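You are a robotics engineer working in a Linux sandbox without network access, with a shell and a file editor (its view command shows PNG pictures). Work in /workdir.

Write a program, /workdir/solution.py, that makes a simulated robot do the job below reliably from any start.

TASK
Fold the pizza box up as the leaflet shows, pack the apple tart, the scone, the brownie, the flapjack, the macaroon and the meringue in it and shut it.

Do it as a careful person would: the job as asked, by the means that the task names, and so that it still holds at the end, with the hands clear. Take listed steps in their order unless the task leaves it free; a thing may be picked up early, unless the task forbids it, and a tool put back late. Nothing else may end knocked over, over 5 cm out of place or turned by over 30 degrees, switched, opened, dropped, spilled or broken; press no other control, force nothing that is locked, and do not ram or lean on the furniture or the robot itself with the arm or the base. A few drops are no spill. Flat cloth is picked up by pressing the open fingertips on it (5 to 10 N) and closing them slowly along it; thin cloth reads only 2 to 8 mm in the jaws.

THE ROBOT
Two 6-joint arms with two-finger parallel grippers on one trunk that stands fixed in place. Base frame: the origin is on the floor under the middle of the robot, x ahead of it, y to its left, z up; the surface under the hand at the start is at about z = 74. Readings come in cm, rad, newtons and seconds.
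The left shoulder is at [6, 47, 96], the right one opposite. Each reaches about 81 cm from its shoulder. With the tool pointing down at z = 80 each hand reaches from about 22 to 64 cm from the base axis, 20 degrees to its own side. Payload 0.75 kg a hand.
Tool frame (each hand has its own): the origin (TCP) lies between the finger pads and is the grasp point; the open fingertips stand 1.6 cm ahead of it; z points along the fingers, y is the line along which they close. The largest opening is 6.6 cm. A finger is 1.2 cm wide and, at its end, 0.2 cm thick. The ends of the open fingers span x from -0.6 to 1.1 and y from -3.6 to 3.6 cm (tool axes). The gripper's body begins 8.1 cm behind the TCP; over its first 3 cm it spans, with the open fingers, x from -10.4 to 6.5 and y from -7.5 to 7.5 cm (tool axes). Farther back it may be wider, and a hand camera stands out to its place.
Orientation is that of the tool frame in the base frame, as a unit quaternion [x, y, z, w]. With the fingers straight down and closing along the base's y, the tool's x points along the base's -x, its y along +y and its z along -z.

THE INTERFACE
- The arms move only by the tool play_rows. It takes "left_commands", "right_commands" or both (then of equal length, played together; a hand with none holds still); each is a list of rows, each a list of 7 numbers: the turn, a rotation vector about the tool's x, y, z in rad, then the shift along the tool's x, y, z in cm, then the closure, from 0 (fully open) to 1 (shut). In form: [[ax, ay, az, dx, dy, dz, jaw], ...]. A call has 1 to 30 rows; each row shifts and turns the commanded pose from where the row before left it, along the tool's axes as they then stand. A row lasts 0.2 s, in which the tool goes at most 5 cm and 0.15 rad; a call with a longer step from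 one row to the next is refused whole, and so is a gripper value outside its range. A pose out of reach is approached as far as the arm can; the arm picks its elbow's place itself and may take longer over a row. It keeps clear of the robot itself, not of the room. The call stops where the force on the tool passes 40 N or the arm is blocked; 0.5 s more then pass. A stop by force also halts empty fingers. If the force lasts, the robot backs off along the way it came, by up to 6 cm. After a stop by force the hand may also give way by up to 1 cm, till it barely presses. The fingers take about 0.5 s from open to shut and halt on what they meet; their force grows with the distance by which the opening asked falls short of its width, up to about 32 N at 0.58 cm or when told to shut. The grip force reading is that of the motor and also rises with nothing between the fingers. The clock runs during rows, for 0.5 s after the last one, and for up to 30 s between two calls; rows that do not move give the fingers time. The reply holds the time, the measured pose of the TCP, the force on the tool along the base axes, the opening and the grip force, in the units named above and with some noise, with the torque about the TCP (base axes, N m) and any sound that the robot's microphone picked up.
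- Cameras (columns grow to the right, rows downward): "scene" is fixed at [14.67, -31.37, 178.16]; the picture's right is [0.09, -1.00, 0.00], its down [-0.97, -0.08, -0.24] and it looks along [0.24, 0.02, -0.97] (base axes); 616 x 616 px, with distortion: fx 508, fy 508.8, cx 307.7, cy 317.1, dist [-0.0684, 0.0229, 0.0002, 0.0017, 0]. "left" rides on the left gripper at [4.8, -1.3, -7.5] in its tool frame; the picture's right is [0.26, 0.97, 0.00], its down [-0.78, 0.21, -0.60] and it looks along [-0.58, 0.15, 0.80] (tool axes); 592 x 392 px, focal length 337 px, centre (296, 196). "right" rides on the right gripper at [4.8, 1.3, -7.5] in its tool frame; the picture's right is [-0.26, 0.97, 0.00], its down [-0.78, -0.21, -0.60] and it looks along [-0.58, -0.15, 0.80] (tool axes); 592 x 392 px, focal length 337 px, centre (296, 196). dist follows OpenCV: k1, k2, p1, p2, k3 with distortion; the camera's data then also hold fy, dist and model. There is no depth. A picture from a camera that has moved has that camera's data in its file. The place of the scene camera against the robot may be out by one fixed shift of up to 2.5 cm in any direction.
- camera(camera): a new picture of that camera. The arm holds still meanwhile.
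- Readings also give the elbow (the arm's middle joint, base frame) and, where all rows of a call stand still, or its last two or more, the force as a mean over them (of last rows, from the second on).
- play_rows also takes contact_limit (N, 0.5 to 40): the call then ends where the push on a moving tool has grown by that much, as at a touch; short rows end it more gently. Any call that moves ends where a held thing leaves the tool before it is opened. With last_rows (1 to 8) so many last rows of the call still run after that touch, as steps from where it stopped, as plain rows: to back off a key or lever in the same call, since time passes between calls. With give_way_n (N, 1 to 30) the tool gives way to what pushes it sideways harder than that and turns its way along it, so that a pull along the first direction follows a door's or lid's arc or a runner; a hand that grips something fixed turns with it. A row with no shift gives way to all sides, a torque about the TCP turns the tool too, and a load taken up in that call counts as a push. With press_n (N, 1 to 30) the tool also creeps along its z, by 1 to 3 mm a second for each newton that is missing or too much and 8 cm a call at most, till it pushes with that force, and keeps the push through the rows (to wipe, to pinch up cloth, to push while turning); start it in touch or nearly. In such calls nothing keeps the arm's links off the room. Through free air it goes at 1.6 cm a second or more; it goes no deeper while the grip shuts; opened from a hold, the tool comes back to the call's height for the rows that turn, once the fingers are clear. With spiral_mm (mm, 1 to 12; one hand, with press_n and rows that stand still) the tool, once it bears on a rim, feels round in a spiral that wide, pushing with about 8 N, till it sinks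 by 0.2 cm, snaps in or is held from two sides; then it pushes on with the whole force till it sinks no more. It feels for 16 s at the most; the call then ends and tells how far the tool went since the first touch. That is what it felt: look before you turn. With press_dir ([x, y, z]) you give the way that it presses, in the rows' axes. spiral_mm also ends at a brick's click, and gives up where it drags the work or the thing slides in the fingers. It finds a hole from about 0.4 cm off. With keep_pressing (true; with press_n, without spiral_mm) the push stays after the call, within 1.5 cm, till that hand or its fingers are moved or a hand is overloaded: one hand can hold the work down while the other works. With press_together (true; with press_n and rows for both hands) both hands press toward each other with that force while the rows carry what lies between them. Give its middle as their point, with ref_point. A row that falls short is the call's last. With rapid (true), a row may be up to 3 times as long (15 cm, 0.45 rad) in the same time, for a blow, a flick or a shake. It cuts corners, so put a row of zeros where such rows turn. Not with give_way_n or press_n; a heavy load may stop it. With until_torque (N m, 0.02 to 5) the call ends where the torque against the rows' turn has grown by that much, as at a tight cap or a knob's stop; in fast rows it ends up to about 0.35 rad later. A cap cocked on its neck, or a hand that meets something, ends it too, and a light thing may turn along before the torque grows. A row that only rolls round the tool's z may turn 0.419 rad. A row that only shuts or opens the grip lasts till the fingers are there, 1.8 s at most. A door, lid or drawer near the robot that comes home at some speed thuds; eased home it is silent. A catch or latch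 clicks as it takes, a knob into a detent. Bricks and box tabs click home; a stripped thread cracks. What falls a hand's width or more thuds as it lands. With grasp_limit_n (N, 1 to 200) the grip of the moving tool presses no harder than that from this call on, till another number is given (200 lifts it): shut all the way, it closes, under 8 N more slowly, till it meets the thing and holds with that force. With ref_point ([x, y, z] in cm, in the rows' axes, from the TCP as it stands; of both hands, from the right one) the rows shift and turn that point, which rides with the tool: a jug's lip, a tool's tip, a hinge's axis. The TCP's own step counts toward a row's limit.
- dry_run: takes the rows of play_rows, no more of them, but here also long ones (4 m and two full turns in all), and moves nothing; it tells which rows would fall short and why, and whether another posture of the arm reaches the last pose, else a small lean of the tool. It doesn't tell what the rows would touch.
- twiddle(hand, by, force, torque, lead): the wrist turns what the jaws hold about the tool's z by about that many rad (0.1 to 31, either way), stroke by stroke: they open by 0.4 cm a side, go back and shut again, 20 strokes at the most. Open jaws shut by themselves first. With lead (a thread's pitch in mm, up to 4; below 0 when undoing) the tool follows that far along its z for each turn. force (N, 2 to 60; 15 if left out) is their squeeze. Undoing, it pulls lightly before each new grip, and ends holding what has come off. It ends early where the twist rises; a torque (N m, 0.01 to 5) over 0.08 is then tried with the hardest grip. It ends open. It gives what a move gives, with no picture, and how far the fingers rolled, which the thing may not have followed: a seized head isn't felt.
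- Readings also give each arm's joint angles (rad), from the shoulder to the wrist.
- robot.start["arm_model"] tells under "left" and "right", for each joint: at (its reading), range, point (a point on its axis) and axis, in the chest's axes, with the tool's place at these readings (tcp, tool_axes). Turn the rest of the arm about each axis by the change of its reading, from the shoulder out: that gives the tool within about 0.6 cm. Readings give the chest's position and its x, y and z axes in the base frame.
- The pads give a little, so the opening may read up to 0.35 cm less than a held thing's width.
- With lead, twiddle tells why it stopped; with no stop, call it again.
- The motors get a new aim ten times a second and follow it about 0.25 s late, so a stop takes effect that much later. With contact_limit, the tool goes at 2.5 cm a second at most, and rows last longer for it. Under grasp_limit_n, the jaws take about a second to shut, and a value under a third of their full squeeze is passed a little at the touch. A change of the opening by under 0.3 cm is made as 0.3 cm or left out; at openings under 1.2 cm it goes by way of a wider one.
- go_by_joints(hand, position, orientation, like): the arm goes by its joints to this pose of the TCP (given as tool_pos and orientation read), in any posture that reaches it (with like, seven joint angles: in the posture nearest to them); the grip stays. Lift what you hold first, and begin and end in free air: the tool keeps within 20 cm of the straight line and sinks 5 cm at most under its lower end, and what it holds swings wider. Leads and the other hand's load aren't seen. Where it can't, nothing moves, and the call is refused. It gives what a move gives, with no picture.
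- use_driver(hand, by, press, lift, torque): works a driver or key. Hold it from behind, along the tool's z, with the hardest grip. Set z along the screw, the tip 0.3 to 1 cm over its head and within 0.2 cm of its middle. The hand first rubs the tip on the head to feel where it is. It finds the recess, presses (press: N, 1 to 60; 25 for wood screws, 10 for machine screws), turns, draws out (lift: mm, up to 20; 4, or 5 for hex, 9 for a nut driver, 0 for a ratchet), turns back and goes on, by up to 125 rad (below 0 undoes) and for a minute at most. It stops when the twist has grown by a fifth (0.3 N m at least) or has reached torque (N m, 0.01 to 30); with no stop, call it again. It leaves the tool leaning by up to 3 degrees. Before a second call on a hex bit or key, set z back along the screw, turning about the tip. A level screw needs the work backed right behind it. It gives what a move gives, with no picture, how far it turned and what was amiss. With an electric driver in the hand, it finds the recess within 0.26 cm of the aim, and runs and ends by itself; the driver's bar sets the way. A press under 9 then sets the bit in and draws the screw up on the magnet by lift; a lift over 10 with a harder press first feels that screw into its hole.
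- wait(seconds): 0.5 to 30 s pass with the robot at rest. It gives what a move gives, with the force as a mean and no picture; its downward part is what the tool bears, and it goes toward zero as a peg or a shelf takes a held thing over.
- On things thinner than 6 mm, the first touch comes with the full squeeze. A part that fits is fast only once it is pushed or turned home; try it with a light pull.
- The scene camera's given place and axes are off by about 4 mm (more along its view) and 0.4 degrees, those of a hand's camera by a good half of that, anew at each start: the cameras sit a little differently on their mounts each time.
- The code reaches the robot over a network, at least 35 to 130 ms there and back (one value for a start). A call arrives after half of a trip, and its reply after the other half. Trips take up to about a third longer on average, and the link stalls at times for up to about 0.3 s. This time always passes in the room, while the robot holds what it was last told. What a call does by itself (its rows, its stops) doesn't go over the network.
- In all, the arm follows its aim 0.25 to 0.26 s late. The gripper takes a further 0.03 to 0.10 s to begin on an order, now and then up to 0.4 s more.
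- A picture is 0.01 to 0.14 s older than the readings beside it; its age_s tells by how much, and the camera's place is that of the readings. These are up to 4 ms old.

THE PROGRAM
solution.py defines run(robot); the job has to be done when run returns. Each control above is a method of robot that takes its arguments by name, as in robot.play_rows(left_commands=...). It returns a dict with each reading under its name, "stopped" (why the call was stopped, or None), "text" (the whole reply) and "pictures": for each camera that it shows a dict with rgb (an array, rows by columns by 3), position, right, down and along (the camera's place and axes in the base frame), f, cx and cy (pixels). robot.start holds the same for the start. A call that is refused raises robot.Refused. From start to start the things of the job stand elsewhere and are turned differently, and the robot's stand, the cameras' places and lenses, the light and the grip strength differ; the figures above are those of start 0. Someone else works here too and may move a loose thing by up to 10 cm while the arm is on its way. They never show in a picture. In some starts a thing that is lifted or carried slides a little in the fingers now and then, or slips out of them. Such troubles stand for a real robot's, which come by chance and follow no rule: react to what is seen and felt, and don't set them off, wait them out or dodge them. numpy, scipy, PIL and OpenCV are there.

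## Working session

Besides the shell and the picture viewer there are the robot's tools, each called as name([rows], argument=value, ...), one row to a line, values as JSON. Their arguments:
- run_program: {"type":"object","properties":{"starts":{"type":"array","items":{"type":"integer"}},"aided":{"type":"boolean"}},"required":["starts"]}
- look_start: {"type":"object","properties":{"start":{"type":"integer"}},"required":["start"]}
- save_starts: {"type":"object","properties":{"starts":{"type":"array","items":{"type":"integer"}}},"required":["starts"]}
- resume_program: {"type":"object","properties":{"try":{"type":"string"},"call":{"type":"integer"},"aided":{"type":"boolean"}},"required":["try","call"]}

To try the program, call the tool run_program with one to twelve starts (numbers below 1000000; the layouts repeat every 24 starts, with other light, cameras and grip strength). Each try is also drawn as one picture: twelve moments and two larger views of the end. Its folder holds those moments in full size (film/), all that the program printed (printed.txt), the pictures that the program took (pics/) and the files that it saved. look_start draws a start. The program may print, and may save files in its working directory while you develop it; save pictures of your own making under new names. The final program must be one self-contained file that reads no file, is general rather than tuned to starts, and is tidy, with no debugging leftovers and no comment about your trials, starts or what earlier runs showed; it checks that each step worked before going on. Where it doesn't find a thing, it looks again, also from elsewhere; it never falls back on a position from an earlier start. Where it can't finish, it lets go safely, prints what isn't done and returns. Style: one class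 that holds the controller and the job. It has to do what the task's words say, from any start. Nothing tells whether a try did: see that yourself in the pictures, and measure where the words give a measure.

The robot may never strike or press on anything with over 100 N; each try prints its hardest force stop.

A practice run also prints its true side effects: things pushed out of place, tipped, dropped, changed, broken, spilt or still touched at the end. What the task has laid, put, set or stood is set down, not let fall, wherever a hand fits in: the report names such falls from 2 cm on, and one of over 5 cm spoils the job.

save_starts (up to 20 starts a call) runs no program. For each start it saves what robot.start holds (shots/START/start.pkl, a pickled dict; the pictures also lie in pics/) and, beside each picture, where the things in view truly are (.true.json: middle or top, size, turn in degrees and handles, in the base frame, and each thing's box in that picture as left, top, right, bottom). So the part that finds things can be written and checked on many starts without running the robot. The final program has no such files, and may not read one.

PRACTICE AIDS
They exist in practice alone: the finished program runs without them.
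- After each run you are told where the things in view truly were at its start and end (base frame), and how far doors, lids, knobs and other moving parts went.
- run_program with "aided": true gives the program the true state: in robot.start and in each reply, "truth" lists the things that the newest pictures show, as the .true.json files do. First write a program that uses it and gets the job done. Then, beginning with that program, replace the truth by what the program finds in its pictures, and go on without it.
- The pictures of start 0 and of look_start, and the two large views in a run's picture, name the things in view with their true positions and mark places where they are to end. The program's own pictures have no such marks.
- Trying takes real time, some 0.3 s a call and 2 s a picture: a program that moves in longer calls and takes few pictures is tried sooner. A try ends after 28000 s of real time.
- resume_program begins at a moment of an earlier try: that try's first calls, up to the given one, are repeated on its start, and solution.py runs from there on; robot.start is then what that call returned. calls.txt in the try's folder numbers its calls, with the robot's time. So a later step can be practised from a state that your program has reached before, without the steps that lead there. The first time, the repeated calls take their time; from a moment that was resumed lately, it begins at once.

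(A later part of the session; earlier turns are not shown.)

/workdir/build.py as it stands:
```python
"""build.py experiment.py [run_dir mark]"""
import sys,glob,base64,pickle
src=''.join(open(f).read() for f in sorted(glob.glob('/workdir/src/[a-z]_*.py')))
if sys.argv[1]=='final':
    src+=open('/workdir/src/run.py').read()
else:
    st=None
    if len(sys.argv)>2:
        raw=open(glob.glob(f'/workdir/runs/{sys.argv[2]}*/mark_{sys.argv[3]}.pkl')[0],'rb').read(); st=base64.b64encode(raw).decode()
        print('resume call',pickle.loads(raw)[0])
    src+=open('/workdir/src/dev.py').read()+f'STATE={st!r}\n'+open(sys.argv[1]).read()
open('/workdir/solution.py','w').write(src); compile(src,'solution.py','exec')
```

```bash
cd /workdir; cat src/f_lid.py src/run.py; cat src/dev.py; cat tmp/e.py; cat tmp/m5.py
```

```text
    # ---------------------------------------------------------------- shutting the box

    def on_lid(self, wall, slope, along, inward=0.0, x=0.0):
        """The point that far along the lid and inward from it, with the back wall and the lid at these angles to the table."""
        return self.at(*(vec(x, 10.16, CARD / 2) + turn(X, wall) @ Y * 5.07 + turn(X, slope) @ vec(0, along, inward)))

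    def lid_axes(self, roll):
        """A hand's axes across the lid's creases, with its wrist leaning toward the box's front by roll."""
        return turn(UP, self.yaw) @ turn(X, 180 + roll)

    def hold_box(self):
        """The left hand takes the near side and presses it down."""
        place, axes, *_ = self.finger_aim(self.at(9.65, -4.3, 3.2), self.grasp_axes(self.yaw + 180, 45), 0, 2.3)
        self.travel(place + 4 * UP, axes, "left", opening=2.3, floor=11)
        self.settle(place + 3 * UP, axes, "left")
        self.move(aim(place, axes), hand="left", step=1.0)
        self.tell('astride', 'left')
        self.grip(0, "left", grasp_limit_n=200)
        self.move(aim(*self.goal["left"][:2], 0, 5), hand="left", loaded=True)
        self.tell('held', 'left')

    def let_box_go(self):
        self.move(aim(*self.goal["left"][:2]), hand="left", loaded=True)
        self.grip(2.2, "left")
        self.shift(UP - 15 * self.pose("left")[1][:, 2], "left", step=1.5)

    def lift_lid(self):
        """Creases the back wall by lifting the lid by its flap, and leaves it half raised."""
        def holding(slope, lag=0.0, opening=0.0, radius=1.8, pull=0.0):
            axes = self.lid_axes(slope + self.angles["flap"] - 90 - lag)
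            return self.finger_aim(self.on_lid(0.9 * slope, slope, 19.37, x=-2) - radius * axes[:, 2], axes @ turn(Y, -24), 0, opening,
                                   turn(UP, self.yaw) @ turn(X, slope) @ Y * pull)

        start = self.angles["back wall"] + self.angles["lid"]
        self.travel(*holding(start, 0, 4, 5)[:2], opening=4, floor=self.headroom())
        self.move(holding(start, 0, 4), step=1.5)
        self.tell('astride')
        self.grip(0, grasp_limit_n=200)
        self.tell('gripped')
        for chunk in np.array_split(np.linspace(start, 100, 31)[1:], 3):
            self.persist(*(holding(slope, np.interp(slope, (0, 20, 70, 100), (0, 8, 12, 24)), pull=np.interp(slope, (10, 30), (0, 1.5)))
                           for slope in chunk))
            self.tell(f'lift {chunk[-1]:.0f}')
        self.pause(2)
        self.persist(*(holding(slope, np.interp(slope, (55, 96), (-15, 20))) for slope in range(96, 44, -3)))
        self.tell('back')
        self.move(*[holding(45, 0, 3)] * 2, holding(45, 0, 3, 7), loaded=True, step=1.5)
        self.tell('off')
        self.angles["back wall"] = max(start, 30.0)

    def lower_lid(self):
        """Pushes the lid over from behind, and keeps it down with its flap just over the front wall."""
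        def behind(slope, along=16.5, clear=0.0):
            return self.finger_aim(self.on_lid(min(np.interp(slope, (30, 110), (30, 90)), slope), slope, along, -0.35 - clear),
                                   self.lid_axes(-np.interp(slope, (30, 60, 110, 165), (50, 42, 30, 0))), 0, 0)

        start = min(self.angles["back wall"] + self.angles["lid"] - 6, 140)
        place, axes, *_ = behind(start, 24, 2.5)
        self.travel(place + 8 * UP, axes, opening=0, floor=self.headroom() + 4)
        self.move(behind(start, 24, 2.5), behind(start, clear=2.5), step=1.5, grasp_limit_n=200)
        self.tell('behind')
        if self.closure["left"] == 1:
            self.move(*map(behind, np.linspace(start, 112, 22)), loaded=True)
            self.tell('push 112')
            self.let_box_go()
            start = 112
        self.move(*map(behind, np.linspace(start, 152, 9)), loaded=True, step=1.0)
        self.tell('push 152')
        self.move(self.over_lid(1.4, 10), loaded=True, step=1.0)
        self.tell('slid')

    def over_lid(self, y, height, push=0.0):
        """The waypoint that puts the right hand's shut fingertips over the box's middle line, leaning back."""
        return self.finger_aim(self.at(0, y, height), self.lid_axes(-35), 0, 0, push)

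    def tuck_flap(self):
        """The left hand's fingers bend the flap under the lid and bring both down, while the right hand backs the box.

        The right hand then takes over the lid."""
        def astride(slope, ahead, clear=0.0):
            axes = self.lid_axes(slope - 141)
            return self.finger_aim(self.on_lid(90, slope, 16.7 + ahead, 1.07) - clear * axes[:, 2], axes, 0, 3.9)

        self.travel(*astride(152, 11, 1)[:2], "left", opening=3.9, floor=17)
        self.settle(*astride(152, 4.6, 2.5)[:2], "left")
        self.move(astride(152, 2.6, 1), astride(158, 2.4), hand="left", step=1.0)
        self.tell('block', 'left')
        self.move(self.over_lid(13.2, 8.2), self.over_lid(11.7, 4), step=2)
        self.settle(*self.over_lid(10.45, 4)[:2])
        self.tell('backstop')
        for slope, ahead in ((158, 1.2), (159, 0.5), (160, 0), (164, 0), (167, 0), (170, 0), (173, 0)):
            self.move(astride(slope, ahead), hand="left", loaded=True, step=0.6)
            self.tell(f'tuck {slope}', 'left')
        self.move(self.over_lid(12, 5), self.over_lid(11, 9), self.over_lid(-0.5, 9.5), step=2)
        self.tell('over')
        self.move(self.over_lid(-0.5, 6.0), loaded=True, step=0.6)
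        self.tell('holding')
        self.move(astride(173, 0.2, 2), astride(173, 0.5, 6), hand="left", loaded=True, step=0.6)
        self.tell('withdrawn', 'left')
        self.park("left")

    def press_lid(self):
        self.move(self.over_lid(-0.5, 5.3), self.over_lid(-0.5, 4.9, 8), loaded=True, step=0.5)
        self.pause(2)
        self.tell('pressed')
        self.move(self.over_lid(-0.5, 7), self.over_lid(8, 24), loaded=True, step=1.5)
        self.tell('off')

    def read_lid(self):
        """Measures the back wall and the lid; tells whether they are clearly seen to be shut."""
        self.angles.update(LID_SHAPES[0])
        quality = self.look(0, -3, 180, {"lid": (40, 94), "back wall": (52, 88)}, height=26, steady=True)
        return quality > 0.28 and self.angles["back wall"] + self.angles["lid"] > 168

    def shut_box(self):
        """Folds the back wall up and the lid down, with the wings and the flap inside."""
        self.move_box("right side", *LID_PLACE, within=1.5)
        self.look(0, 8, 180)
        self.park("right")
        self.calibrate("left", 5, ((0, 0), (8, -6), (0, -8), (8, 6), (-6, -6)), self.sight_box)
        self.park("left")
        for _ in range(7):
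            slope = self.angles["back wall"] + self.angles["lid"]
            if slope < 100 and self.closure["left"] < 1:
                self.hold_box()
            if slope < 20:
                self.lift_lid()
                self.look(0, 22, 180, {"back wall": (3, 54), "flap": (45, 96)}, height=24, steady=True)
                continue
            if slope < 165:
                self.lower_lid()
                self.tuck_flap()
            else:
                self.travel(*self.over_lid(-0.5, 9)[:2], opening=0, floor=16)
            self.press_lid()
            if self.read_lid():
                return
            self.find_box(guesses=LID_SHAPES)
            if self.read_lid():
                return
        raise Unfinished("the lid does not stay shut")

    # ---------------------------------------------------------------- the job

    def run(self):
        steps = {"finding the blank": self.take_bearings, "folding the box": self.fold_box,
                 "packing the pastries": self.pack, "shutting the box": self.shut_box}
        for number, step in enumerate(steps.values()):
            try:
                step()
            except (Unfinished, self.robot.Refused) as trouble:
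                print(f"Not done: {', '.join([*steps][number:])}: {trouble}.")
                break
        else:
            print("The box is folded, packed and shut.")
        for hand in HANDS:
            try:
                self.put_down(hand)
                self.park(hand)
            except (Unfinished, self.robot.Refused) as trouble:
                print(f"The {hand} hand is not clear of the work: {trouble}.")


def run(robot):
    PizzaBoxJob(robot).run()


# ======================================================= development harness
import pickle, base64, time, re
np.set_printoptions(precision=2, suppress=True, linewidth=220)
LOG=open('log.txt','w')
def log(*a):
    print(*a,file=LOG); LOG.flush()
class Spy:
    def __init__(s, robot, n):
        s.r=robot; s.start=robot.start; s.Refused=robot.Refused; s.n=n; s.truth={}; s.fresh=[]; s.note(robot.start)
    def note(s, r):
        if r.get('truth'):
            s.fresh=[t['name'] for t in r['truth']]
            for t in r['truth']: s.truth[t['name']]=t
        return r
    def __getattr__(s, k):
        def f(**kw):
            r=getattr(s.r,k)(**kw); s.n+=1
            if r.get('stopped'): log(f'  [{s.n}] STOP', r['stopped'].replace('stopped in ','').replace(' (right hand)','')[:70])
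            for l in r['text'].split('\n'):
                if 'out of reach' in l or 'sound' in l or 'hear' in l or 'click' in l or 'thud' in l: log(f'  [{s.n}] !!', l[:200])
            return s.note(r)
        return f
SHORT={'right side':'Rs','left side':'Ls','front wall':'Fw','wall top':'Wt','inner wall':'Iw','right front ear':'Rfe','left front ear':'Lfe','right back ear':'Rbe','left back ear':'Lbe','back wall':'Bw','lid':'Lid','right wing':'Rw','left wing':'Lw','flap':'Fl'}
def own(k): return k[10:].replace('lid ','')
class Dev(PizzaBoxJob):
    gauge=None; cheat=False; nlook=0; origin=np.zeros(3)
    def raw_box(s):
        T=s.robot.truth; b=T['pizza box']; c=vec(*b['centre'][:2],TABLE); yaw=b['yaw']
        P={'right side':(9.65,0),'left side':(-9.65,0),'front wall':(0,-10.17),'back wall':(0,10.16)}
        pr=[(vec(*P[k],0),vec(*T['pizza box '+k]['pivot'][:2],TABLE)) for k in P if 'pizza box '+k in s.robot.fresh]+[(vec(0,0,0),c)]
        if len(pr)>2:
            a=np.array([p[0] for p in pr]); w=np.array([p[1] for p in pr]); a0,w0=a.mean(0),w.mean(0); a=a-a0; w=w-w0
            yaw=math.degrees(math.atan2((a[:,0]*w[:,1]-a[:,1]*w[:,0]).sum(),(a[:,:2]*w[:,:2]).sum())); c=w0-turn(UP,yaw)@a0
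        return c,yaw
    def to_mine(s,p):
        if s.gauge is None: return p
        return s.gauge[0]+turn(UP,s.gauge[2])@(p-s.gauge[1])
    def true_box(s):
        c,yaw=s.raw_box(); return s.to_mine(c),yaw+(s.gauge[2] if s.gauge else 0)
    def set_gauge(s):
        if s.robot.truth:
            c,yaw=s.raw_box(); s.gauge=(s.centre.copy(),c,wrap(s.yaw-yaw)); log('gauge',s.centre-c,round(s.gauge[2],2))
    def true_angles(s):
        T=s.robot.truth; a={own(k):t['now'] for k,t in T.items() if 'now' in t and own(k) in SHORT}
        if 'pizza box lid' in s.robot.fresh and 'pizza box back wall' not in s.robot.fresh:
            c,yaw=s.raw_box(); p=turn(UP,-yaw)@(vec(*T['pizza box lid']['pivot'])-c); a['back wall']=math.degrees(math.atan2(p[2]-0.15,p[1]-10.16))
        return a
    def fresh(s): return {own(k) for k in s.robot.fresh}|({'back wall'} if 'pizza box lid' in s.robot.fresh else set())
    def keep(s,view,**kw):
        s.nlook+=1
        img=cv2.imencode('.jpg',np.clip(np.nan_to_num(np.exp(view.colours)-6+.5),0,255).astype(np.uint8),[cv2.IMWRITE_JPEG_QUALITY,97,cv2.IMWRITE_JPEG_SAMPLING_FACTOR,cv2.IMWRITE_JPEG_SAMPLING_FACTOR_444])[1]
        rec=dict(img=img,cam=tuple(view[1:]),before=(s.centre.copy(),s.yaw,dict(s.angles)),n=s.robot.n,**kw)
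        if s.robot.truth: rec.update(box=s.true_box(),angles=s.true_angles(),fresh=s.fresh(),things={k:{**t,'centre':s.to_mine(vec(*t['centre']))} for k,t in s.robot.truth.items() if not k.startswith('pizza') and 'centre' in t})
        with open('looks.pkl','ab') as f: pickle.dump(rec,f)
    def accept(s,view,fit,focus,free,missed):
        s.keep(view,focus=focus,free=dict(free),fit=(fit.pose,fit.angles,fit.quality))
        ok=super().accept(view,fit,focus,free,missed); txt=''
        if s.robot.truth:
            c,yaw=s.true_box(); A=s.true_angles(); loc=turn(UP,-s.yaw)@(focus-s.centre); err=(fit.pose[1]+fit.pose[0]@loc-c-turn(UP,yaw)@loc)[:2]; dy=wrap(heading(fit.pose[0][:,0])-yaw)
            txt=f"err {err} {dy:.1f} "+' '.join(f"{SHORT[k]}={fit.angles[k]:.0f}/{A.get(k,0):.0f}{'' if k in s.fresh() else '?'}" for k in free)
            s._bad=np.linalg.norm(err)>0.5 or abs(dy)>1.5 or not ok
        else: txt=f"box {fit.pose[1][0]:.1f},{fit.pose[1][1]:.1f},{heading(fit.pose[0][:,0])%360:.1f} "+' '.join(f"{SHORT[k]}={fit.angles[k]:.0f}" for k in free)
        if s.robot.truth and ok and (s._bad or any(k in s.fresh() and abs(fit.angles[k]-A[k]-(A['wall top']-fit.angles['wall top'] if k=='inner wall' else 0))>7 for k in free)): txt+=' WRONG'
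        log(f"{s.robot.n} LOOK{s.nlook} q {fit.quality:.2f} {txt} {'' if ok else 'MISSED'}")
        s._looked=True; s._free=list(free)
        return ok or (s.cheat and bool(s.robot.truth))
    def located(s,view,fit,unknown,attempt):
        s.keep(view,kind='scene',unknown=list(unknown),fit=(fit.pose,fit.angles,fit.quality),attempt=attempt,elbows={h:s.reading[h+'_elbow'] for h in HANDS})
        ok=super().located(view,fit,unknown,attempt); txt=f"box {fit.pose[1][0]:.1f},{fit.pose[1][1]:.1f},{heading(fit.pose[0][:,0])%360:.1f}"
        if s.robot.truth: c,yaw=s.true_box(); txt=f"err {(fit.pose[1]-c)[:2]} {wrap(heading(fit.pose[0][:,0])-yaw):.1f}"
        log(f"{s.robot.n} SCENE{s.nlook} a{attempt} q {fit.quality:.2f} n {len(fit.points)} {txt} Fw={fit.angles['front wall']:.0f} Lid={fit.angles['lid']+fit.angles['back wall']:.0f} {'' if ok else 'REJECTED'}")
        return ok
    def adopt(s,fit):
        super().adopt(fit)
        if s.cheat and s.robot.truth and getattr(s,'_looked',False):
            A=s.true_angles()
            for k in s._free:
                if k not in s.fresh(): continue
                v=A[k]+(A['wall top']-s.angles['wall top'] if k=='inner wall' else 0)
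                if abs(s.angles[k]-v)>7: log('   CHEAT',k,round(s.angles[k]),'->',round(v)); s.angles[k]=v
            if s._bad: log('   CHEAT pose'); s.centre,s.yaw=s.true_box()
        s._looked=False
    def tell(s,tag='',hand='right'):
        p,R=s.pose(hand); o=s.opening(hand); txt=''
        c,yaw=s.true_box() if s.robot.truth else (s.centre,s.yaw); B=turn(UP,yaw)
        tips=[B.T@(p+R@vec(0,k*o/2,TIP)-c)-s.origin for k in (-1,1)]
        txt=f"{np.round(tips[0],1)}{np.round(tips[1],1)}"
        if s.robot.truth:
            b=s.robot.truth['pizza box']
            txt+=f" box {c[0]:.1f},{c[1]:.1f},{yaw%360:.1f}"+(f" z{b['centre'][2]} t{b['tilt']}" if b['tilt'] or b['centre'][2]>74.2 else '')+' '+' '.join(f"{SHORT[k]}={v:.0f}" for k,v in s.true_angles().items() if abs(v)>1.5 and k in s.fresh())
        r=s.reading
        log(re.sub(' +',' ',f"{s.robot.n} {tag}: op {o:.2f}/{r[hand+'_gripper_force']:.0f} F{np.round(s.force(hand)).astype(int)} M{np.round(r[hand+'_moment'],1)} {txt}").replace('[ ','['))
    def true_spot(s,n): return s.to_mine(vec(*s.robot.truth[n]['centre'][:2],TABLE))
    def view(s,camera):
        v=super().view(camera); s._cam=camera; return v
    def spot_pastry(s,view,name,near,radius):
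        p=super().spot_pastry(view,name,near,radius)
        if getattr(s,'_kept',None) is not view: s._kept=view; s.keep(view,kind='pastry',camera=s._cam,name=name,near=near,radius=radius)
        if radius==2.4 and s.robot.truth: log(f'   close {name} {s._cam} score {p.score:.2f} err {(p.spot-s.true_spot(name))[:2]} yaw {wrap(p.yaw-s.robot.truth[name]["yaw"],90):.0f}')
        return p
    def survey(s):
        super().survey(); T=s.robot.truth
        log(s.robot.n,'survey',' '.join(f"{n[:4]} {p.score:.2f}"+(f" {np.linalg.norm(p.spot-s.true_spot(n)):.1f}" if T else f"{p.spot[:2]}") for n,p in s.loose.items()),'| packed',' '.join(f"{n[:4]}{np.round(p[:2],1)}" for n,p in s.packed.items()))
    def carry(s,grasp,spot,jaw):
        r=super().carry(grasp,spot,jaw); n=s._name
        if s.robot.truth: t=s.robot.truth[n]; log(f"   carried {r} off {(s.true_spot(n)-spot)[:2]} z {t['foot_top_z'][0]} tilt {t['tilt']}")
        return r
    def pick(s,name,grasp):
        s._name=name; log('-- pick',name,s.loose[name].spot[:2],grasp.hand,f'cost {grasp.cost:.0f} jaw {grasp.jaw:.0f} tilt {grasp.tilt} t={s.reading["time"]:.0f}'); return super().pick(name,grasp)
    def calibrate(s,hand,*a):
        super().calibrate(hand,*a); log('errors',hand,np.round(s.errors[hand]/ARM_DOUBT,1))
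    def take_bearings(s):
        super().take_bearings(); s.set_gauge()
    def mark(s,name):
        s.pause(0.5)
        st={k:v for k,v in s.__dict__.items() if k not in ('robot','reading') and not k.startswith('_')}
        st['mount']={h:tuple(m[1:]) for h,m in s.mount.items()}; st['loose']={n:tuple(p[1:]) for n,p in s.loose.items()}
        pickle.dump((s.robot.n,st,s.robot.truth),open(f'mark_{name}.pkl','wb')); log(f'== mark {name} at call {s.robot.n}, t={s.reading["time"]}')
def traced(name):
    f=getattr(PizzaBoxJob,name)
    def g(s,*a,**k):
        log('--',name,*[round(x,1) if isinstance(x,float) else x for x in a if not isinstance(x,np.ndarray)],f"t={s.reading['time']:.0f}"); return f(s,*a,**k)
    setattr(Dev,name,g)
for _n in ('prise','fold_over','slide_box','swing_ear','crease_wall_top','roll_in','seat_front','hold_box','lift_lid','lower_lid','tuck_flap','press_lid'): traced(_n)
def marked(name):
    f=getattr(PizzaBoxJob,name)
    def g(s,*a,**k):
        r=f(s,*a,**k); s.mark(name+''.join('_'+x for x in a[:1])); return r
    setattr(Dev,name,g)
for _n in ('fold_sides','fold_ears','crease_front','lock_front'): marked(_n)
def make(robot):
    if not STATE: return Dev(Spy(robot,0))
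    n,st,truth=pickle.loads(base64.b64decode(STATE)); spy=Spy(robot,n); spy.truth={**truth,**spy.truth}
    d=Dev.__new__(Dev); d.robot=spy; d.reading=robot.start; d.__dict__.update(st); d.mount={h:View(None,*m) for h,m in st['mount'].items()}; d.loose={n:Pastry(KINDS[n],*p) for n,p in st.get('loose',{}).items()}; d.packed=st.get('packed',{}); d.scene_pose=st.get('scene_pose',{}); return d
def steps(d,*names):
    import traceback
    try:
        for n in names: getattr(d,n)(); d.mark(n)
        log('ALL DONE')
    except Unfinished as e: log('UNFINISHED',e); print(e)
    except Exception: log('CRASH',traceback.format_exc()); print(traceback.format_exc()[-600:])
    for h in HANDS: d.put_down(h); d.park(h)
    d.keep(d.view('scene'),kind='scene'); log('time',d.reading['time'])
def run(robot):
    steps(make(robot),'take_bearings','fold_box','pack','shut_box')
exec(open('/workdir/dev/mock.py').read())
m=Mock(); j=MJ(m)
t=time.time(); v,f=j.find_box(); print(j.centre,j.yaw,f.quality,len(f.points),time.time()-t)
j.scene_pose={'place':v.place,'axes':v.axes}
t=time.time(); v,f=j.find_box(unknown={'right side':(0,72)},park=False); print(j.centre,j.yaw,f.quality,len(f.points),time.time()-t)
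t=time.time(); v,f=j.find_box(guesses=({},dict.fromkeys(FRONT,90.))); print(j.centre,j.yaw,f.quality,len(f.points),j.angles['front wall'],time.time()-t)
j.accept=lambda *a:True; j.adopt=lambda f:None; j.find_box=lambda **k:True
j.centre=vec(42,-44,TABLE); j.yaw=180
for name in ('right side','left side','right wing','left wing','flap','front wall'):
  for st in (False,True):
    j.look_along(name,{name:(24,30)},standing=st); c=j.camera_pose(j.joints(),'right',j.errors['right'])['place']
    h,o,_=j.crease(name); print(name,st,'camera out/up',round((c-h)@o,1),round((c-h)[2],1),np.round(j.joints(),2))
j.angles.update({'right side':90,'left side':90}); m.held['right']=0.2
j.slide_box('right side',40,-9,190); j.centre=vec(42,-44,TABLE); j.yaw=180
j.angles.update({'front wall':40,'wall top':48,'inner wall':42}); j.fold_over('front wall',40,97,lean=30,width=5.1); j.angles['front wall']=50; j.roll_in()
print(min(w[0] for w in m.worst))
j.centre=vec(42,-44,TABLE); j.yaw=180; m.worst.clear()
for e in EARS:
    j.angles[e]=-40; j.swing_ear(e,158); print(e,min(w[0] for w in m.worst)); m.worst.clear()
j.centre=vec(40,-9,TABLE); j.yaw=190; j.angles.update({'back wall':32,'flap':70}); j.park('right'); j.hold_box(); j.lower_lid(); j.tuck_flap(); j.press_lid(); print('lid',min(w[0] for w in m.worst))
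```

```bash
cd /workdir; time python3 tmp/m5.py; python3 build.py tmp/e.py; ls runs | tail -3; cat dev/sum.py
```

```text
[ 38.87 -37.58  74.  ] 161.86215892686985 0.6701570680628273 256 0.30303049087524414
[ 39.17 -37.7   74.  ] 161.97850087959927 0.6060606060606061 180 0.06239461898803711
[ 39.08 -37.7   74.  ] 162.04668190960396 0.6194225721784777 236 0.0 0.17296361923217773
right side False camera out/up 5.0 26.2 [-0.32 -0.29  2.34 -0.    1.08 -1.89]
right side True camera out/up -8.6 25.5 [-0.2   0.31  1.68 -0.08  1.57 -1.75]
left side False camera out/up -0.8 26.0 [-0.17  0.43  1.42  0.01  1.29 -1.74]
left side True camera out/up -15.0 25.3 [-0.32 -0.12  2.22  0.22  0.64 -2.05]
right wing False camera out/up 4.7 25.6 [-0.97  0.28  1.67 -0.01  1.21 -2.54]
right wing True camera out/up -8.3 25.9 [-0.7   0.72  0.98 -0.27  1.77 -2.27]
left wing False camera out/up 4.6 26.8 [-0.25  0.53  1.22  0.    1.37  1.32]
left wing True camera out/up -8.3 25.9 [-0.38  0.03  2.06  0.24  0.67  1.02]
flap False camera out/up -0.6 25.6 [-0.9   0.26  1.7  -0.01  1.2  -0.9 ]
flap True camera out/up -14.9 25.1 [-0.49 -0.16  2.27 -0.49  0.87 -0.2 ]
front wall False camera out/up 5.0 25.9 [ 0.58 -0.06  2.12  0.01  1.1   0.58]
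front wall True camera out/up -8.4 26.1 [-0.07 -0.24  2.35  0.48  1.09 -0.31]
0.4338571937829292
right front ear 0.7352837983655303
left front ear 0.4615041922562835
right back ear 0.6488685038080444
left back ear 0.53887240889425
lid 0.4606707308555493
094_start81
094_start82
094_start83
import sys,glob,re
for f in sorted(glob.glob(f'/workdir/runs/{sys.argv[1]}*/log.txt')):
    L=open(f).read().split('\n'); steps=[]
    for l in L:
        if l.startswith('-- '):
            w=l.split(); steps.append({'prise':'p','fold_over':'f','slide_box':'S','swing_ear':'e','crease_wall_top':'w','roll_in':'R','seat_front':'T','pick':'k','hold_box':'H','lift_lid':'L','lower_lid':'W','tuck_flap':'U','press_lid':'P'}.get(w[1],'?'))
        elif l.startswith('== mark'): steps.append('|')
        elif 'MISSED' in l: steps.append('m')
        elif 'WRONG' in l: steps.append('*')
        elif 'REJECTED' in l: steps.append('x')
        elif 'click' in l: steps.append("'"*l.count('click'))
        elif 'thud' in l: steps.append('!')
    end=[l for l in L if l.startswith(('ALL DONE','UNFINISHED','CRASH','time'))]
    print(f.split('/')[-2],''.join(steps),' '.join(end)[:90])
real	0m2.332s
user	0m2.377s
sys	0m0.088s
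```

run_program(starts=[73,76,79,81,84,85,86,87,88,89,90,91], aided=true)

```text
start 73: the program ran to its end; ended at 1806 s after 1199 calls; force stops 2, the hardest at 51 N; side effects: none; picture: runs/095_start73/film.png
truly, at the start (base frame, cm): pizza box middle [43.0, -41.0, 74.1], turned -166.0 degrees; apple tart middle [27.2, -6.0, 74.9], turned -94.0 degrees; pizza box inside top [43.0, -41.1, 74.3], turned -166.0 degrees; scone middle [35.5, -3.0, 75.2], turned -19.0 degrees; brownie middle [44.8, -1.6, 75.0], turned -88.0 degrees; flapjack middle [51.9, -14.7, 74.9], turned 0.0 degrees; macaroon middle [45.9, 5.5, 75.2], turned -93.0 degrees; meringue middle [41.0, -12.7, 75.2], turned -76.0 degrees; pizza box front wall middle [39.9, -28.7, 74.1], turned to -0.0 degrees (shut 90.0, open 0.0); pizza box left side middle [54.8, -38.1, 74.1], turned to 0.0 degrees (shut 90.0, open 0.0); pizza box wall top middle [39.3, -25.9, 74.1], turned to -0.0 degrees (shut 90.0, open 0.0); pizza box left front ear middle [51.7, -25.7, 74.1], turned to -0.0 degrees (shut 90.0, open 0.0); pizza box right side middle [31.2, -43.9, 74.1], turned to 0.0 degrees (shut 90.0, open 0.0); pizza box back wall middle [46.0, -53.3, 74.1], turned to -0.0 degrees (shut 90.0, open 0.0); pizza box inner wall middle [38.6, -23.2, 74.1], turned to 0.0 degrees (shut 90.0, open 0.0); pizza box right front ear middle [28.1, -31.5, 74.1], turned to -0.0 degrees (shut 90.0, open 0.0)
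truly, at the end (base frame, cm): pizza box middle [42.4, -42.4, 74.1], turned 172.0 degrees; apple tart middle [27.2, -6.0, 74.9], turned -94.0 degrees; pizza box inside top [42.3, -42.6, 74.3], turned 172.0 degrees; scone middle [41.4, -46.8, 75.5], turned -86.0 degrees; brownie middle [37.2, -38.4, 75.3], turned 172.0 degrees; flapjack middle [46.9, -47.5, 75.2], turned -8.0 degrees; macaroon middle [42.5, -39.2, 75.5], turned -175.0 degrees; meringue middle [36.3, -46.2, 75.5], turned -172.0 degrees; pizza box right back ear middle [34.3, -51.3, 76.6], turned to 88.7 degrees (shut 90.0, open 0.0); pizza box right side middle [32.9, -41.2, 76.7], turned to 91.4 degrees (shut 90.0, open 0.0); pizza box left back ear middle [47.8, -53.3, 76.6], turned to 85.2 degrees (shut 90.0, open 0.0); pizza box back wall middle [40.7, -55.0, 74.2], turned to 0.0 degrees (shut 90.0, open 0.0); pizza box right lid wing middle [30.0, -66.2, 76.1], turned to 92.0 degrees (shut 90.0, open 0.0); pizza box wall top middle [43.7, -32.7, 79.2], turned to 88.9 degrees (shut 90.0, open 0.0); pizza box left side middle [51.9, -43.7, 76.7], turned to 91.5 degrees (shut 90.0, open 0.0); pizza box lid middle [39.1, -67.0, 74.2], turned to -0.0 degrees (shut 90.0, open 0.0)
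truly, parts that move: pizza box front wall turns from 90 (shut) to 0 (open) degrees: -0 at the start, -0.5 to 96.7 on the way, 89.4 at the end; pizza box left side turns from 90 (shut) to 0 (open) degrees: 0 at the start, 0 to 154.4 on the way, 91.5 at the end; pizza box wall top turns from 90 (shut) to 0 (open) degrees: -0 at the start, -0 to 89.1 on the way, 88.9 at the end; pizza box left front ear turns from 90 (shut) to 0 (open) degrees: -0 at the start, -48.8 to 153 on the way, 89.6 at the end; pizza box right side turns from 90 (shut) to 0 (open) degrees: 0 at the start, 0 to 158.2 on the way, 91.4 at the end; pizza box back wall turns from 90 (shut) to 0 (open) degrees: -0 at the start, -1 to 1 on the way, 0 at the end; pizza box inner wall turns from 90 (shut) to 0 (open) degrees: 0 at the start, 0 to 111.8 on the way, 90.3 at the end; pizza box right front ear turns from 90 (shut) to 0 (open) degrees: -0 at the start, -69.6 to 155.2 on the way, 89.6 at the end
not packed: apple tart

start 76: the program ran to its end; ended at 1934 s after 1160 calls; force stops 0; side effects: none; picture: runs/095_start76/film.png
truly, at the start (base frame, cm): pizza box middle [44.1, -36.4, 74.1], turned -171.0 degrees; apple tart middle [49.2, -2.2, 74.9], turned -101.0 degrees; pizza box inside top [44.2, -36.6, 74.3], turned -171.0 degrees; scone middle [34.9, -7.3, 75.2], turned -42.0 degrees; brownie middle [47.3, 7.9, 75.0], turned -105.0 degrees; flapjack middle [48.0, -9.4, 74.9], turned -4.0 degrees; macaroon middle [56.3, 8.9, 75.2], turned -53.0 degrees; meringue middle [56.4, -3.6, 75.2], turned -103.0 degrees; pizza box front wall middle [42.2, -23.9, 74.1], turned to -0.0 degrees (shut 90.0, open 0.0); pizza box right front ear middle [30.2, -25.7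, 74.1], turned to -0.0 degrees (shut 90.0, open 0.0); pizza box wall top middle [41.8, -21.1, 74.1], turned to -0.0 degrees (shut 90.0, open 0.0); pizza box inner wall middle [41.3, -18.3, 74.1], turned to 0.0 degrees (shut 90.0, open 0.0); pizza box right side middle [32.1, -38.3, 74.1], turned to 0.0 degrees (shut 90.0, open 0.0); pizza box left front ear middle [54.2, -22.0, 74.1], turned to -0.0 degrees (shut 90.0, open 0.0); pizza box left side middle [56.2, -34.6, 74.1], turned to 0.0 degrees (shut 90.0, open 0.0); pizza box back wall middle [46.1, -49.0, 74.1], turned to -0.0 degrees (shut 90.0, open 0.0)
truly, at the end (base frame, cm): pizza box middle [40.1, -9.5, 74.1], turned -171.0 degrees; apple tart middle [46.2, -13.4, 75.2], turned -139.0 degrees; pizza box inside top [40.2, -9.7, 74.3], turned -171.0 degrees; scone middle [34.7, -14.7, 75.5], turned -93.0 degrees; brownie middle [39.3, -6.1, 75.3], turned -172.0 degrees; flapjack middle [41.2, -13.7, 75.2], turned 7.0 degrees; macaroon middle [45.5, -5.5, 75.5], turned -133.0 degrees; meringue middle [34.0, -6.9, 75.5], turned -141.0 degrees; pizza box wall top middle [38.6, 0.2, 79.2], turned to 89.9 degrees (shut 90.0, open 0.0); pizza box front wall middle [38.6, 0.6, 76.7], turned to 89.4 degrees (shut 90.0, open 0.0); pizza box inner wall middle [38.7, -0.1, 76.7], turned to 89.3 degrees (shut 90.0, open 0.0); pizza box lid flap middle [38.7, -0.6, 76.4], turned to 85.4 degrees (shut 90.0, open 0.0)
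truly, parts that move: pizza box front wall turns from 90 (shut) to 0 (open) degrees: -0 at the start, -1.3 to 91.3 on the way, 89.4 at the end; pizza box right front ear turns from 90 (shut) to 0 (open) degrees: -0 at the start, -73 to 155.1 on the way, 89.6 at the end; pizza box wall top turns from 90 (shut) to 0 (open) degrees: -0 at the start, -0 to 90.1 on the way, 89.9 at the end; pizza box inner wall turns from 90 (shut) to 0 (open) degrees: 0 at the start, 0 to 112.8 on the way, 89.3 at the end; pizza box right side turns from 90 (shut) to 0 (open) degrees: 0 at the start, 0 to 159.2 on the way, 90.6 at the end; pizza box left front ear turns from 90 (shut) to 0 (open) degrees: -0 at the start, -77.5 to 152.3 on the way, 84.9 at the end; pizza box left side turns from 90 (shut) to 0 (open) degrees: 0 at the start, 0 to 160.6 on the way, 90.4 at the end; pizza box back wall turns from 90 (shut) to 0 (open) degrees: -0 at the start, -1.1 to 90.5 on the way, 87.6 at the end

start 79: the program ran to its end; ended at 1907 s after 1209 calls; force stops 2, the hardest at 40 N; side effects: none; picture: runs/095_start79/film.png
truly, at the start (base frame, cm): pizza box middle [36.7, -32.5, 74.1], turned 166.0 degrees; apple tart middle [34.5, 7.5, 74.9], turned -68.0 degrees; pizza box inside top [36.7, -32.7, 74.3], turned 166.0 degrees; scone middle [35.8, -6.1, 75.2], turned -57.0 degrees; brownie middle [43.7, 4.6, 75.0], turned -94.0 degrees; flapjack middle [44.4, -5.8, 74.9], turned -12.0 degrees; macaroon middle [58.6, 3.4, 75.2], turned -65.0 degrees; meringue middle [50.7, 2.9, 75.2], turned -76.0 degrees; pizza box left side middle [48.5, -35.4, 74.1], turned to 0.0 degrees (shut 90.0, open 0.0); pizza box left front ear middle [51.5, -23.0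, 74.1], turned to -0.0 degrees (shut 90.0, open 0.0); pizza box front wall middle [39.7, -20.2, 74.1], turned to -0.0 degrees (shut 90.0, open 0.0); pizza box wall top middle [40.4, -17.5, 74.1], turned to -0.0 degrees (shut 90.0, open 0.0); pizza box left back ear middle [45.5, -47.7, 74.1], turned to 0.0 degrees (shut 90.0, open 0.0); pizza box inner wall middle [41.0, -14.7, 74.1], turned to 0.0 degrees (shut 90.0, open 0.0); pizza box back wall middle [33.7, -44.8, 74.1], turned to -0.0 degrees (shut 90.0, open 0.0); leaflet middle [73.4, -35.3, 87.3], turned -77.0 degrees
truly, at the end (base frame, cm): pizza box middle [41.4, -9.8, 74.1], turned -170.0 degrees; apple tart middle [47.8, -13.0, 75.2], turned -118.0 degrees; pizza box inside top [41.5, -10.0, 74.3], turned -170.0 degrees; scone middle [36.4, -14.8, 75.5], turned -108.0 degrees; brownie middle [35.4, -7.1, 75.3], turned -171.0 degrees; flapjack middle [42.2, -14.0, 75.2], turned 9.0 degrees; macaroon middle [46.2, -5.3, 75.5], turned -129.0 degrees; meringue middle [40.4, -6.1, 75.5], turned -141.0 degrees; pizza box wall top middle [39.8, -0.1, 79.2], turned to 90.1 degrees (shut 90.0, open 0.0); pizza box front wall middle [39.7, 0.2, 76.7], turned to 89.4 degrees (shut 90.0, open 0.0); pizza box inner wall middle [39.9, -0.5, 76.7], turned to 89.0 degrees (shut 90.0, open 0.0); pizza box lid flap middle [39.9, -0.9, 76.4], turned to 85.4 degrees (shut 90.0, open 0.0)
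truly, parts that move: pizza box left side turns from 90 (shut) to 0 (open) degrees: 0 at the start, 0 to 159.7 on the way, 90.7 at the end; pizza box left front ear turns from 90 (shut) to 0 (open) degrees: -0 at the start, -74.6 to 152.1 on the way, 89.6 at the end; pizza box front wall turns from 90 (shut) to 0 (open) degrees: -0 at the start, -0.8 to 94.3 on the way, 89.4 at the end; pizza box wall top turns from 90 (shut) to 0 (open) degrees: -0 at the start, -0 to 90.3 on the way, 90.1 at the end; pizza box left back ear turns from 90 (shut) to 0 (open) degrees: 0 at the start, -74.6 to 152.9 on the way, 89.5 at the end; pizza box inner wall turns from 90 (shut) to 0 (open) degrees: 0 at the start, 0 to 110.9 on the way, 89 at the end; pizza box back wall turns from 90 (shut) to 0 (open) degrees: -0 at the start, -0.8 to 90.5 on the way, 87.6 at the end; pizza box lid turns from 90 (shut) to 0 (open) degrees: 0 at the start, -0.8 to 94.4 on the way, 94.3 at the end

start 81: the program ran to its end; ended at 1959 s after 1282 calls; force stops 0; side effects: none; picture: runs/095_start81/film.png
truly, at the start (base frame, cm): pizza box middle [51.5, -33.4, 74.1], turned 176.0 degrees; apple tart middle [40.4, 6.2, 74.9], turned -104.0 degrees; pizza box inside top [51.5, -33.5, 74.3], turned 176.0 degrees; scone middle [38.5, -1.5, 75.2], turned -29.0 degrees; brownie middle [49.2, 6.7, 75.0], turned -88.0 degrees; flapjack middle [49.5, 0.7, 74.9], turned -17.0 degrees; macaroon middle [58.0, 3.3, 75.2], turned -73.0 degrees; meringue middle [53.5, -8.6, 75.2], turned -98.0 degrees; pizza box right side middle [39.4, -32.6, 74.1], turned to 0.0 degrees (shut 90.0, open 0.0); pizza box right front ear middle [40.2, -19.8, 74.1], turned to -0.0 degrees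 (shut 90.0, open 0.0); pizza box front wall middle [52.4, -20.7, 74.1], turned to -0.0 degrees (shut 90.0, open 0.0); pizza box right back ear middle [38.6, -45.2, 74.1], turned to 0.0 degrees (shut 90.0, open 0.0); pizza box wall top middle [52.6, -17.9, 74.1], turned to -0.0 degrees (shut 90.0, open 0.0); pizza box back wall middle [50.7, -46.0, 74.1], turned to -0.0 degrees (shut 90.0, open 0.0); pizza box inner wall middle [52.7, -15.1, 74.1], turned to 0.0 degrees (shut 90.0, open 0.0); pizza box left side middle [63.7, -34.2, 74.1], turned to 0.0 degrees (shut 90.0, open 0.0)
truly, at the end (base frame, cm): pizza box middle [39.6, -9.1, 74.1], turned -170.0 degrees; apple tart middle [46.0, -12.5, 75.2], turned -156.0 degrees; pizza box inside top [39.7, -9.3, 74.3], turned -170.0 degrees; scone middle [34.9, -14.4, 75.5], turned -80.0 degrees; brownie middle [39.0, -5.6, 75.3], turned -80.0 degrees; flapjack middle [33.7, -6.6, 75.2], turned -81.0 degrees; macaroon middle [44.8, -4.7, 75.5], turned -137.0 degrees; meringue middle [40.5, -13.3, 75.5], turned -134.0 degrees; pizza box wall top middle [38.0, 0.6, 79.2], turned to 89.6 degrees (shut 90.0, open 0.0); pizza box front wall middle [37.9, 0.9, 76.7], turned to 89.4 degrees (shut 90.0, open 0.0); pizza box inner wall middle [38.0, 0.2, 76.7], turned to 89.6 degrees (shut 90.0, open 0.0); pizza box lid flap middle [38.1, -0.2, 76.4], turned to 85.4 degrees (shut 90.0, open 0.0)
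truly, parts that move: pizza box right side turns from 90 (shut) to 0 (open) degrees: 0 at the start, 0 to 160.4 on the way, 90 at the end; pizza box right front ear turns from 90 (shut) to 0 (open) degrees: -0 at the start, -76.7 to 155.2 on the way, 89.6 at the end; pizza box front wall turns from 90 (shut) to 0 (open) degrees: -0 at the start, -0.1 to 92.4 on the way, 89.4 at the end; pizza box right back ear turns from 90 (shut) to 0 (open) degrees: 0 at the start, -76.6 to 155.5 on the way, 89.5 at the end; pizza box wall top turns from 90 (shut) to 0 (open) degrees: -0 at the start, -0.3 to 89.8 on the way, 89.6 at the end; pizza box back wall turns from 90 (shut) to 0 (open) degrees: -0 at the start, -1.2 to 90.5 on the way, 87.6 at the end; pizza box inner wall turns from 90 (shut) to 0 (open) degrees: 0 at the start, 0 to 114.9 on the way, 89.6 at the end; pizza box left side turns from 90 (shut) to 0 (open) degrees: 0 at the start, 0 to 161 on the way, 90.5 at the end

start 84: the program ran to its end; ended at 1916 s after 1181 calls; force stops 2, the hardest at 52 N; side effects: none; picture: runs/095_start84/film.png
truly, at the start (base frame, cm): pizza box middle [39.7, -32.8, 74.1], turned 150.0 degrees; apple tart middle [34.0, 2.1, 74.9], turned -93.0 degrees; pizza box inside top [39.6, -33.0, 74.3], turned 150.0 degrees; scone middle [35.3, -5.8, 75.2], turned -40.0 degrees; brownie middle [43.1, -2.2, 75.0], turned -99.0 degrees; flapjack middle [43.5, -8.8, 74.9], turned -6.0 degrees; macaroon middle [53.0, -1.2, 75.2], turned -125.0 degrees; meringue middle [55.0, -11.4, 75.2], turned -90.0 degrees; pizza box back wall middle [33.4, -43.8, 74.1], turned to -0.0 degrees (shut 90.0, open 0.0); pizza box left back ear middle [43.9, -49.9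, 74.1], turned to 0.0 degrees (shut 90.0, open 0.0); pizza box left side middle [50.3, -38.9, 74.1], turned to 0.0 degrees (shut 90.0, open 0.0); pizza box right back ear middle [22.9, -37.7, 74.1], turned to 0.0 degrees (shut 90.0, open 0.0); pizza box right side middle [29.2, -26.7, 74.1], turned to 0.0 degrees (shut 90.0, open 0.0); pizza box lid middle [27.3, -54.3, 74.1], turned to -0.0 degrees (shut 90.0, open 0.0); pizza box front wall middle [46.1, -21.9, 74.1], turned to -0.0 degrees (shut 90.0, open 0.0); pizza box left lid wing middle [36.8, -60.2, 74.1], turned to 0.0 degrees (shut 90.0, open 0.0)
truly, at the end (base frame, cm): pizza box middle [41.1, -9.7, 74.1], turned -170.0 degrees; apple tart middle [47.5, -13.1, 75.2], turned -141.0 degrees; pizza box inside top [41.1, -9.8, 74.3], turned -170.0 degrees; scone middle [36.1, -15.1, 75.5], turned -91.0 degrees; brownie middle [35.0, -7.2, 75.3], turned -170.0 degrees; flapjack middle [42.0, -14.1, 75.2], turned 10.0 degrees; macaroon middle [46.2, -5.2, 75.5], turned -163.0 degrees; meringue middle [40.3, -6.4, 75.5], turned -110.0 degrees; pizza box wall top middle [39.4, 0.0, 79.2], turned to 87.3 degrees (shut 90.0, open 0.0); pizza box front wall middle [39.4, 0.4, 76.7], turned to 89.4 degrees (shut 90.0, open 0.0); pizza box inner wall middle [39.5, -0.3, 76.7], turned to 91.9 degrees (shut 90.0, open 0.0); pizza box lid flap middle [39.6, -0.8, 76.4], turned to 85.4 degrees (shut 90.0, open 0.0)
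truly, parts that move: pizza box back wall turns from 90 (shut) to 0 (open) degrees: -0 at the start, -1.1 to 90.5 on the way, 87.6 at the end; pizza box left back ear turns from 90 (shut) to 0 (open) degrees: 0 at the start, -75.7 to 155.7 on the way, 89.5 at the end; pizza box left side turns from 90 (shut) to 0 (open) degrees: 0 at the start, 0 to 161.7 on the way, 91.4 at the end; pizza box right back ear turns from 90 (shut) to 0 (open) degrees: 0 at the start, -70.9 to 155 on the way, 89.5 at the end; pizza box right side turns from 90 (shut) to 0 (open) degrees: 0 at the start, 0 to 158.6 on the way, 90.2 at the end; pizza box lid turns from 90 (shut) to 0 (open) degrees: -0 at the start, -0.8 to 94.4 on the way, 94.4 at the end; pizza box front wall turns from 90 (shut) to 0 (open) degrees: -0 at the start, -0.5 to 91.3 on the way, 89.4 at the end; pizza box left lid wing turns from 90 (shut) to 0 (open) degrees: 0 at the start, 0 to 161.8 on the way, 92.9 at the end

start 85: the program ran to its end; ended at 1965 s after 1247 calls; force stops 1, the hardest at 42 N; side effects: none; picture: runs/095_start85/film.png
truly, at the start (base frame, cm): pizza box middle [51.7, -33.1, 74.1], turned 176.0 degrees; apple tart middle [41.9, 6.1, 74.9], turned -114.0 degrees; pizza box inside top [51.7, -33.3, 74.3], turned 176.0 degrees; scone middle [36.2, -5.8, 75.2], turned -76.0 degrees; brownie middle [49.6, 3.5, 75.0], turned -95.0 degrees; flapjack middle [49.2, -7.0, 74.9], turned 12.0 degrees; macaroon middle [60.5, 4.2, 75.2], turned -104.0 degrees; meringue middle [57.9, -2.8, 75.2], turned -108.0 degrees; pizza box right front ear middle [40.4, -19.6, 74.1], turned to -0.0 degrees (shut 90.0, open 0.0); pizza box right side middle [39.6, -32.3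, 74.1], turned to 0.0 degrees (shut 90.0, open 0.0); pizza box front wall middle [52.5, -20.4, 74.1], turned to -0.0 degrees (shut 90.0, open 0.0); pizza box wall top middle [52.7, -17.6, 74.1], turned to -0.0 degrees (shut 90.0, open 0.0); pizza box inner wall middle [52.9, -14.8, 74.1], turned to 0.0 degrees (shut 90.0, open 0.0); pizza box right back ear middle [38.8, -44.9, 74.1], turned to 0.0 degrees (shut 90.0, open 0.0); folded green t-shirt middle [45.6, 86.1, 77.0], turned -89.0 degrees; pizza box back wall middle [50.9, -45.7, 74.1], turned to -0.0 degrees (shut 90.0, open 0.0)
truly, at the end (base frame, cm): pizza box middle [39.5, -8.1, 74.1], turned -171.0 degrees; apple tart middle [46.1, -12.0, 75.2], turned -171.0 degrees; pizza box inside top [39.5, -8.2, 74.3], turned -171.0 degrees; scone middle [34.5, -13.6, 75.5], turned -128.0 degrees; brownie middle [33.3, -5.8, 75.3], turned -170.0 degrees; flapjack middle [40.5, -12.6, 75.2], turned 9.0 degrees; macaroon middle [44.8, -4.0, 75.5], turned -152.0 degrees; meringue middle [39.3, -4.9, 75.5], turned -145.0 degrees; pizza box wall top middle [37.9, 1.7, 79.2], turned to 86.9 degrees (shut 90.0, open 0.0); pizza box front wall middle [37.9, 2.0, 76.7], turned to 89.4 degrees (shut 90.0, open 0.0); pizza box inner wall middle [38.0, 1.3, 76.7], turned to 92.3 degrees (shut 90.0, open 0.0); pizza box lid flap middle [38.1, 0.8, 76.4], turned to 85.4 degrees (shut 90.0, open 0.0)
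truly, parts that move: pizza box right front ear turns from 90 (shut) to 0 (open) degrees: -0 at the start, -77.6 to 154.3 on the way, 89.6 at the end; pizza box right side turns from 90 (shut) to 0 (open) degrees: 0 at the start, 0 to 160.7 on the way, 90.5 at the end; pizza box front wall turns from 90 (shut) to 0 (open) degrees: -0 at the start, -0.1 to 91.8 on the way, 89.4 at the end; pizza box wall top turns from 90 (shut) to 0 (open) degrees: -0 at the start, -0.1 to 88.9 on the way, 86.9 at the end; pizza box inner wall turns from 90 (shut) to 0 (open) degrees: 0 at the start, -0.1 to 127.9 on the way, 92.3 at the end; pizza box right back ear turns from 90 (shut) to 0 (open) degrees: 0 at the start, -77.6 to 152.6 on the way, 89.5 at the end; pizza box back wall turns from 90 (shut) to 0 (open) degrees: -0 at the start, -0.7 to 90.5 on the way, 87.6 at the end; pizza box left front ear turns from 90 (shut) to 0 (open) degrees: -0 at the start, -73.4 to 148.5 on the way, 89.6 at the end

start 86: the program ran to its end; ended at 1942 s after 1256 calls; force stops 1, the hardest at 40 N; side effects: none; picture: runs/095_start86/film.png
truly, at the start (base frame, cm): pizza box middle [47.8, -35.1, 74.1], turned -164.0 degrees; apple tart middle [41.2, 5.9, 74.9], turned -105.0 degrees; pizza box inside top [47.9, -35.2, 74.3], turned -164.0 degrees; scone middle [36.2, -5.0, 75.2], turned -75.0 degrees; brownie middle [48.0, 4.8, 75.0], turned -71.0 degrees; flapjack middle [56.2, -12.4, 74.9], turned 8.0 degrees; macaroon middle [46.6, -2.7, 75.2], turned -105.0 degrees; meringue middle [56.5, -5.8, 75.2], turned -65.0 degrees; pizza box right side middle [36.2, -38.4, 74.1], turned to 0.0 degrees (shut 90.0, open 0.0); pizza box right front ear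 middle [32.6, -26.2, 74.1], turned to -0.0 degrees (shut 90.0, open 0.0); pizza box front wall middle [44.3, -22.9, 74.1], turned to -0.0 degrees (shut 90.0, open 0.0); pizza box wall top middle [43.5, -20.2, 74.1], turned to -0.0 degrees (shut 90.0, open 0.0); pizza box inner wall middle [42.8, -17.5, 74.1], turned to 0.0 degrees (shut 90.0, open 0.0); pizza box right back ear middle [39.7, -50.6, 74.1], turned to 0.0 degrees (shut 90.0, open 0.0); pizza box back wall middle [51.4, -47.2, 74.1], turned to -0.0 degrees (shut 90.0, open 0.0); pizza box left side middle [59.5, -31.7, 74.1], turned to 0.0 degrees (shut 90.0, open 0.0)
truly, at the end (base frame, cm): pizza box middle [40.7, -8.9, 74.1], turned -170.0 degrees; apple tart middle [35.2, -5.6, 75.2], turned -158.0 degrees; pizza box inside top [40.7, -9.0, 74.3], turned -170.0 degrees; scone middle [36.2, -14.2, 75.5], turned -126.0 degrees; brownie middle [46.3, -5.0, 75.3], turned -84.0 degrees; flapjack middle [47.4, -13.0, 75.2], turned 6.0 degrees; macaroon middle [41.6, -13.4, 75.5], turned -141.0 degrees; meringue middle [40.1, -5.1, 75.5], turned -107.0 degrees; pizza box wall top middle [38.9, 0.8, 79.2], turned to 90.3 degrees (shut 90.0, open 0.0); pizza box front wall middle [38.9, 1.2, 76.7], turned to 89.4 degrees (shut 90.0, open 0.0); pizza box inner wall middle [39.0, 0.4, 76.7], turned to 88.9 degrees (shut 90.0, open 0.0); pizza box right front ear middle [32.3, -0.4, 76.7], turned to 89.6 degrees (shut 90.0, open 0.0); pizza box lid flap middle [39.1, 0.0, 76.4], turned to 85.4 degrees (shut 90.0, open 0.0)
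truly, parts that move: pizza box right side turns from 90 (shut) to 0 (open) degrees: 0 at the start, 0 to 159.5 on the way, 89.9 at the end; pizza box right front ear turns from 90 (shut) to 0 (open) degrees: -0 at the start, -71 to 155.2 on the way, 89.6 at the end; pizza box front wall turns from 90 (shut) to 0 (open) degrees: -0 at the start, -0.1 to 96.5 on the way, 89.4 at the end; pizza box wall top turns from 90 (shut) to 0 (open) degrees: -0 at the start, -0 to 90.5 on the way, 90.3 at the end; pizza box inner wall turns from 90 (shut) to 0 (open) degrees: 0 at the start, 0 to 114.3 on the way, 88.9 at the end; pizza box right back ear turns from 90 (shut) to 0 (open) degrees: 0 at the start, -71.2 to 152 on the way, 89.4 at the end; pizza box back wall turns from 90 (shut) to 0 (open) degrees: -0 at the start, -1.2 to 90.5 on the way, 87.6 at the end; pizza box left side turns from 90 (shut) to 0 (open) degrees: 0 at the start, 0 to 161.1 on the way, 91.2 at the end

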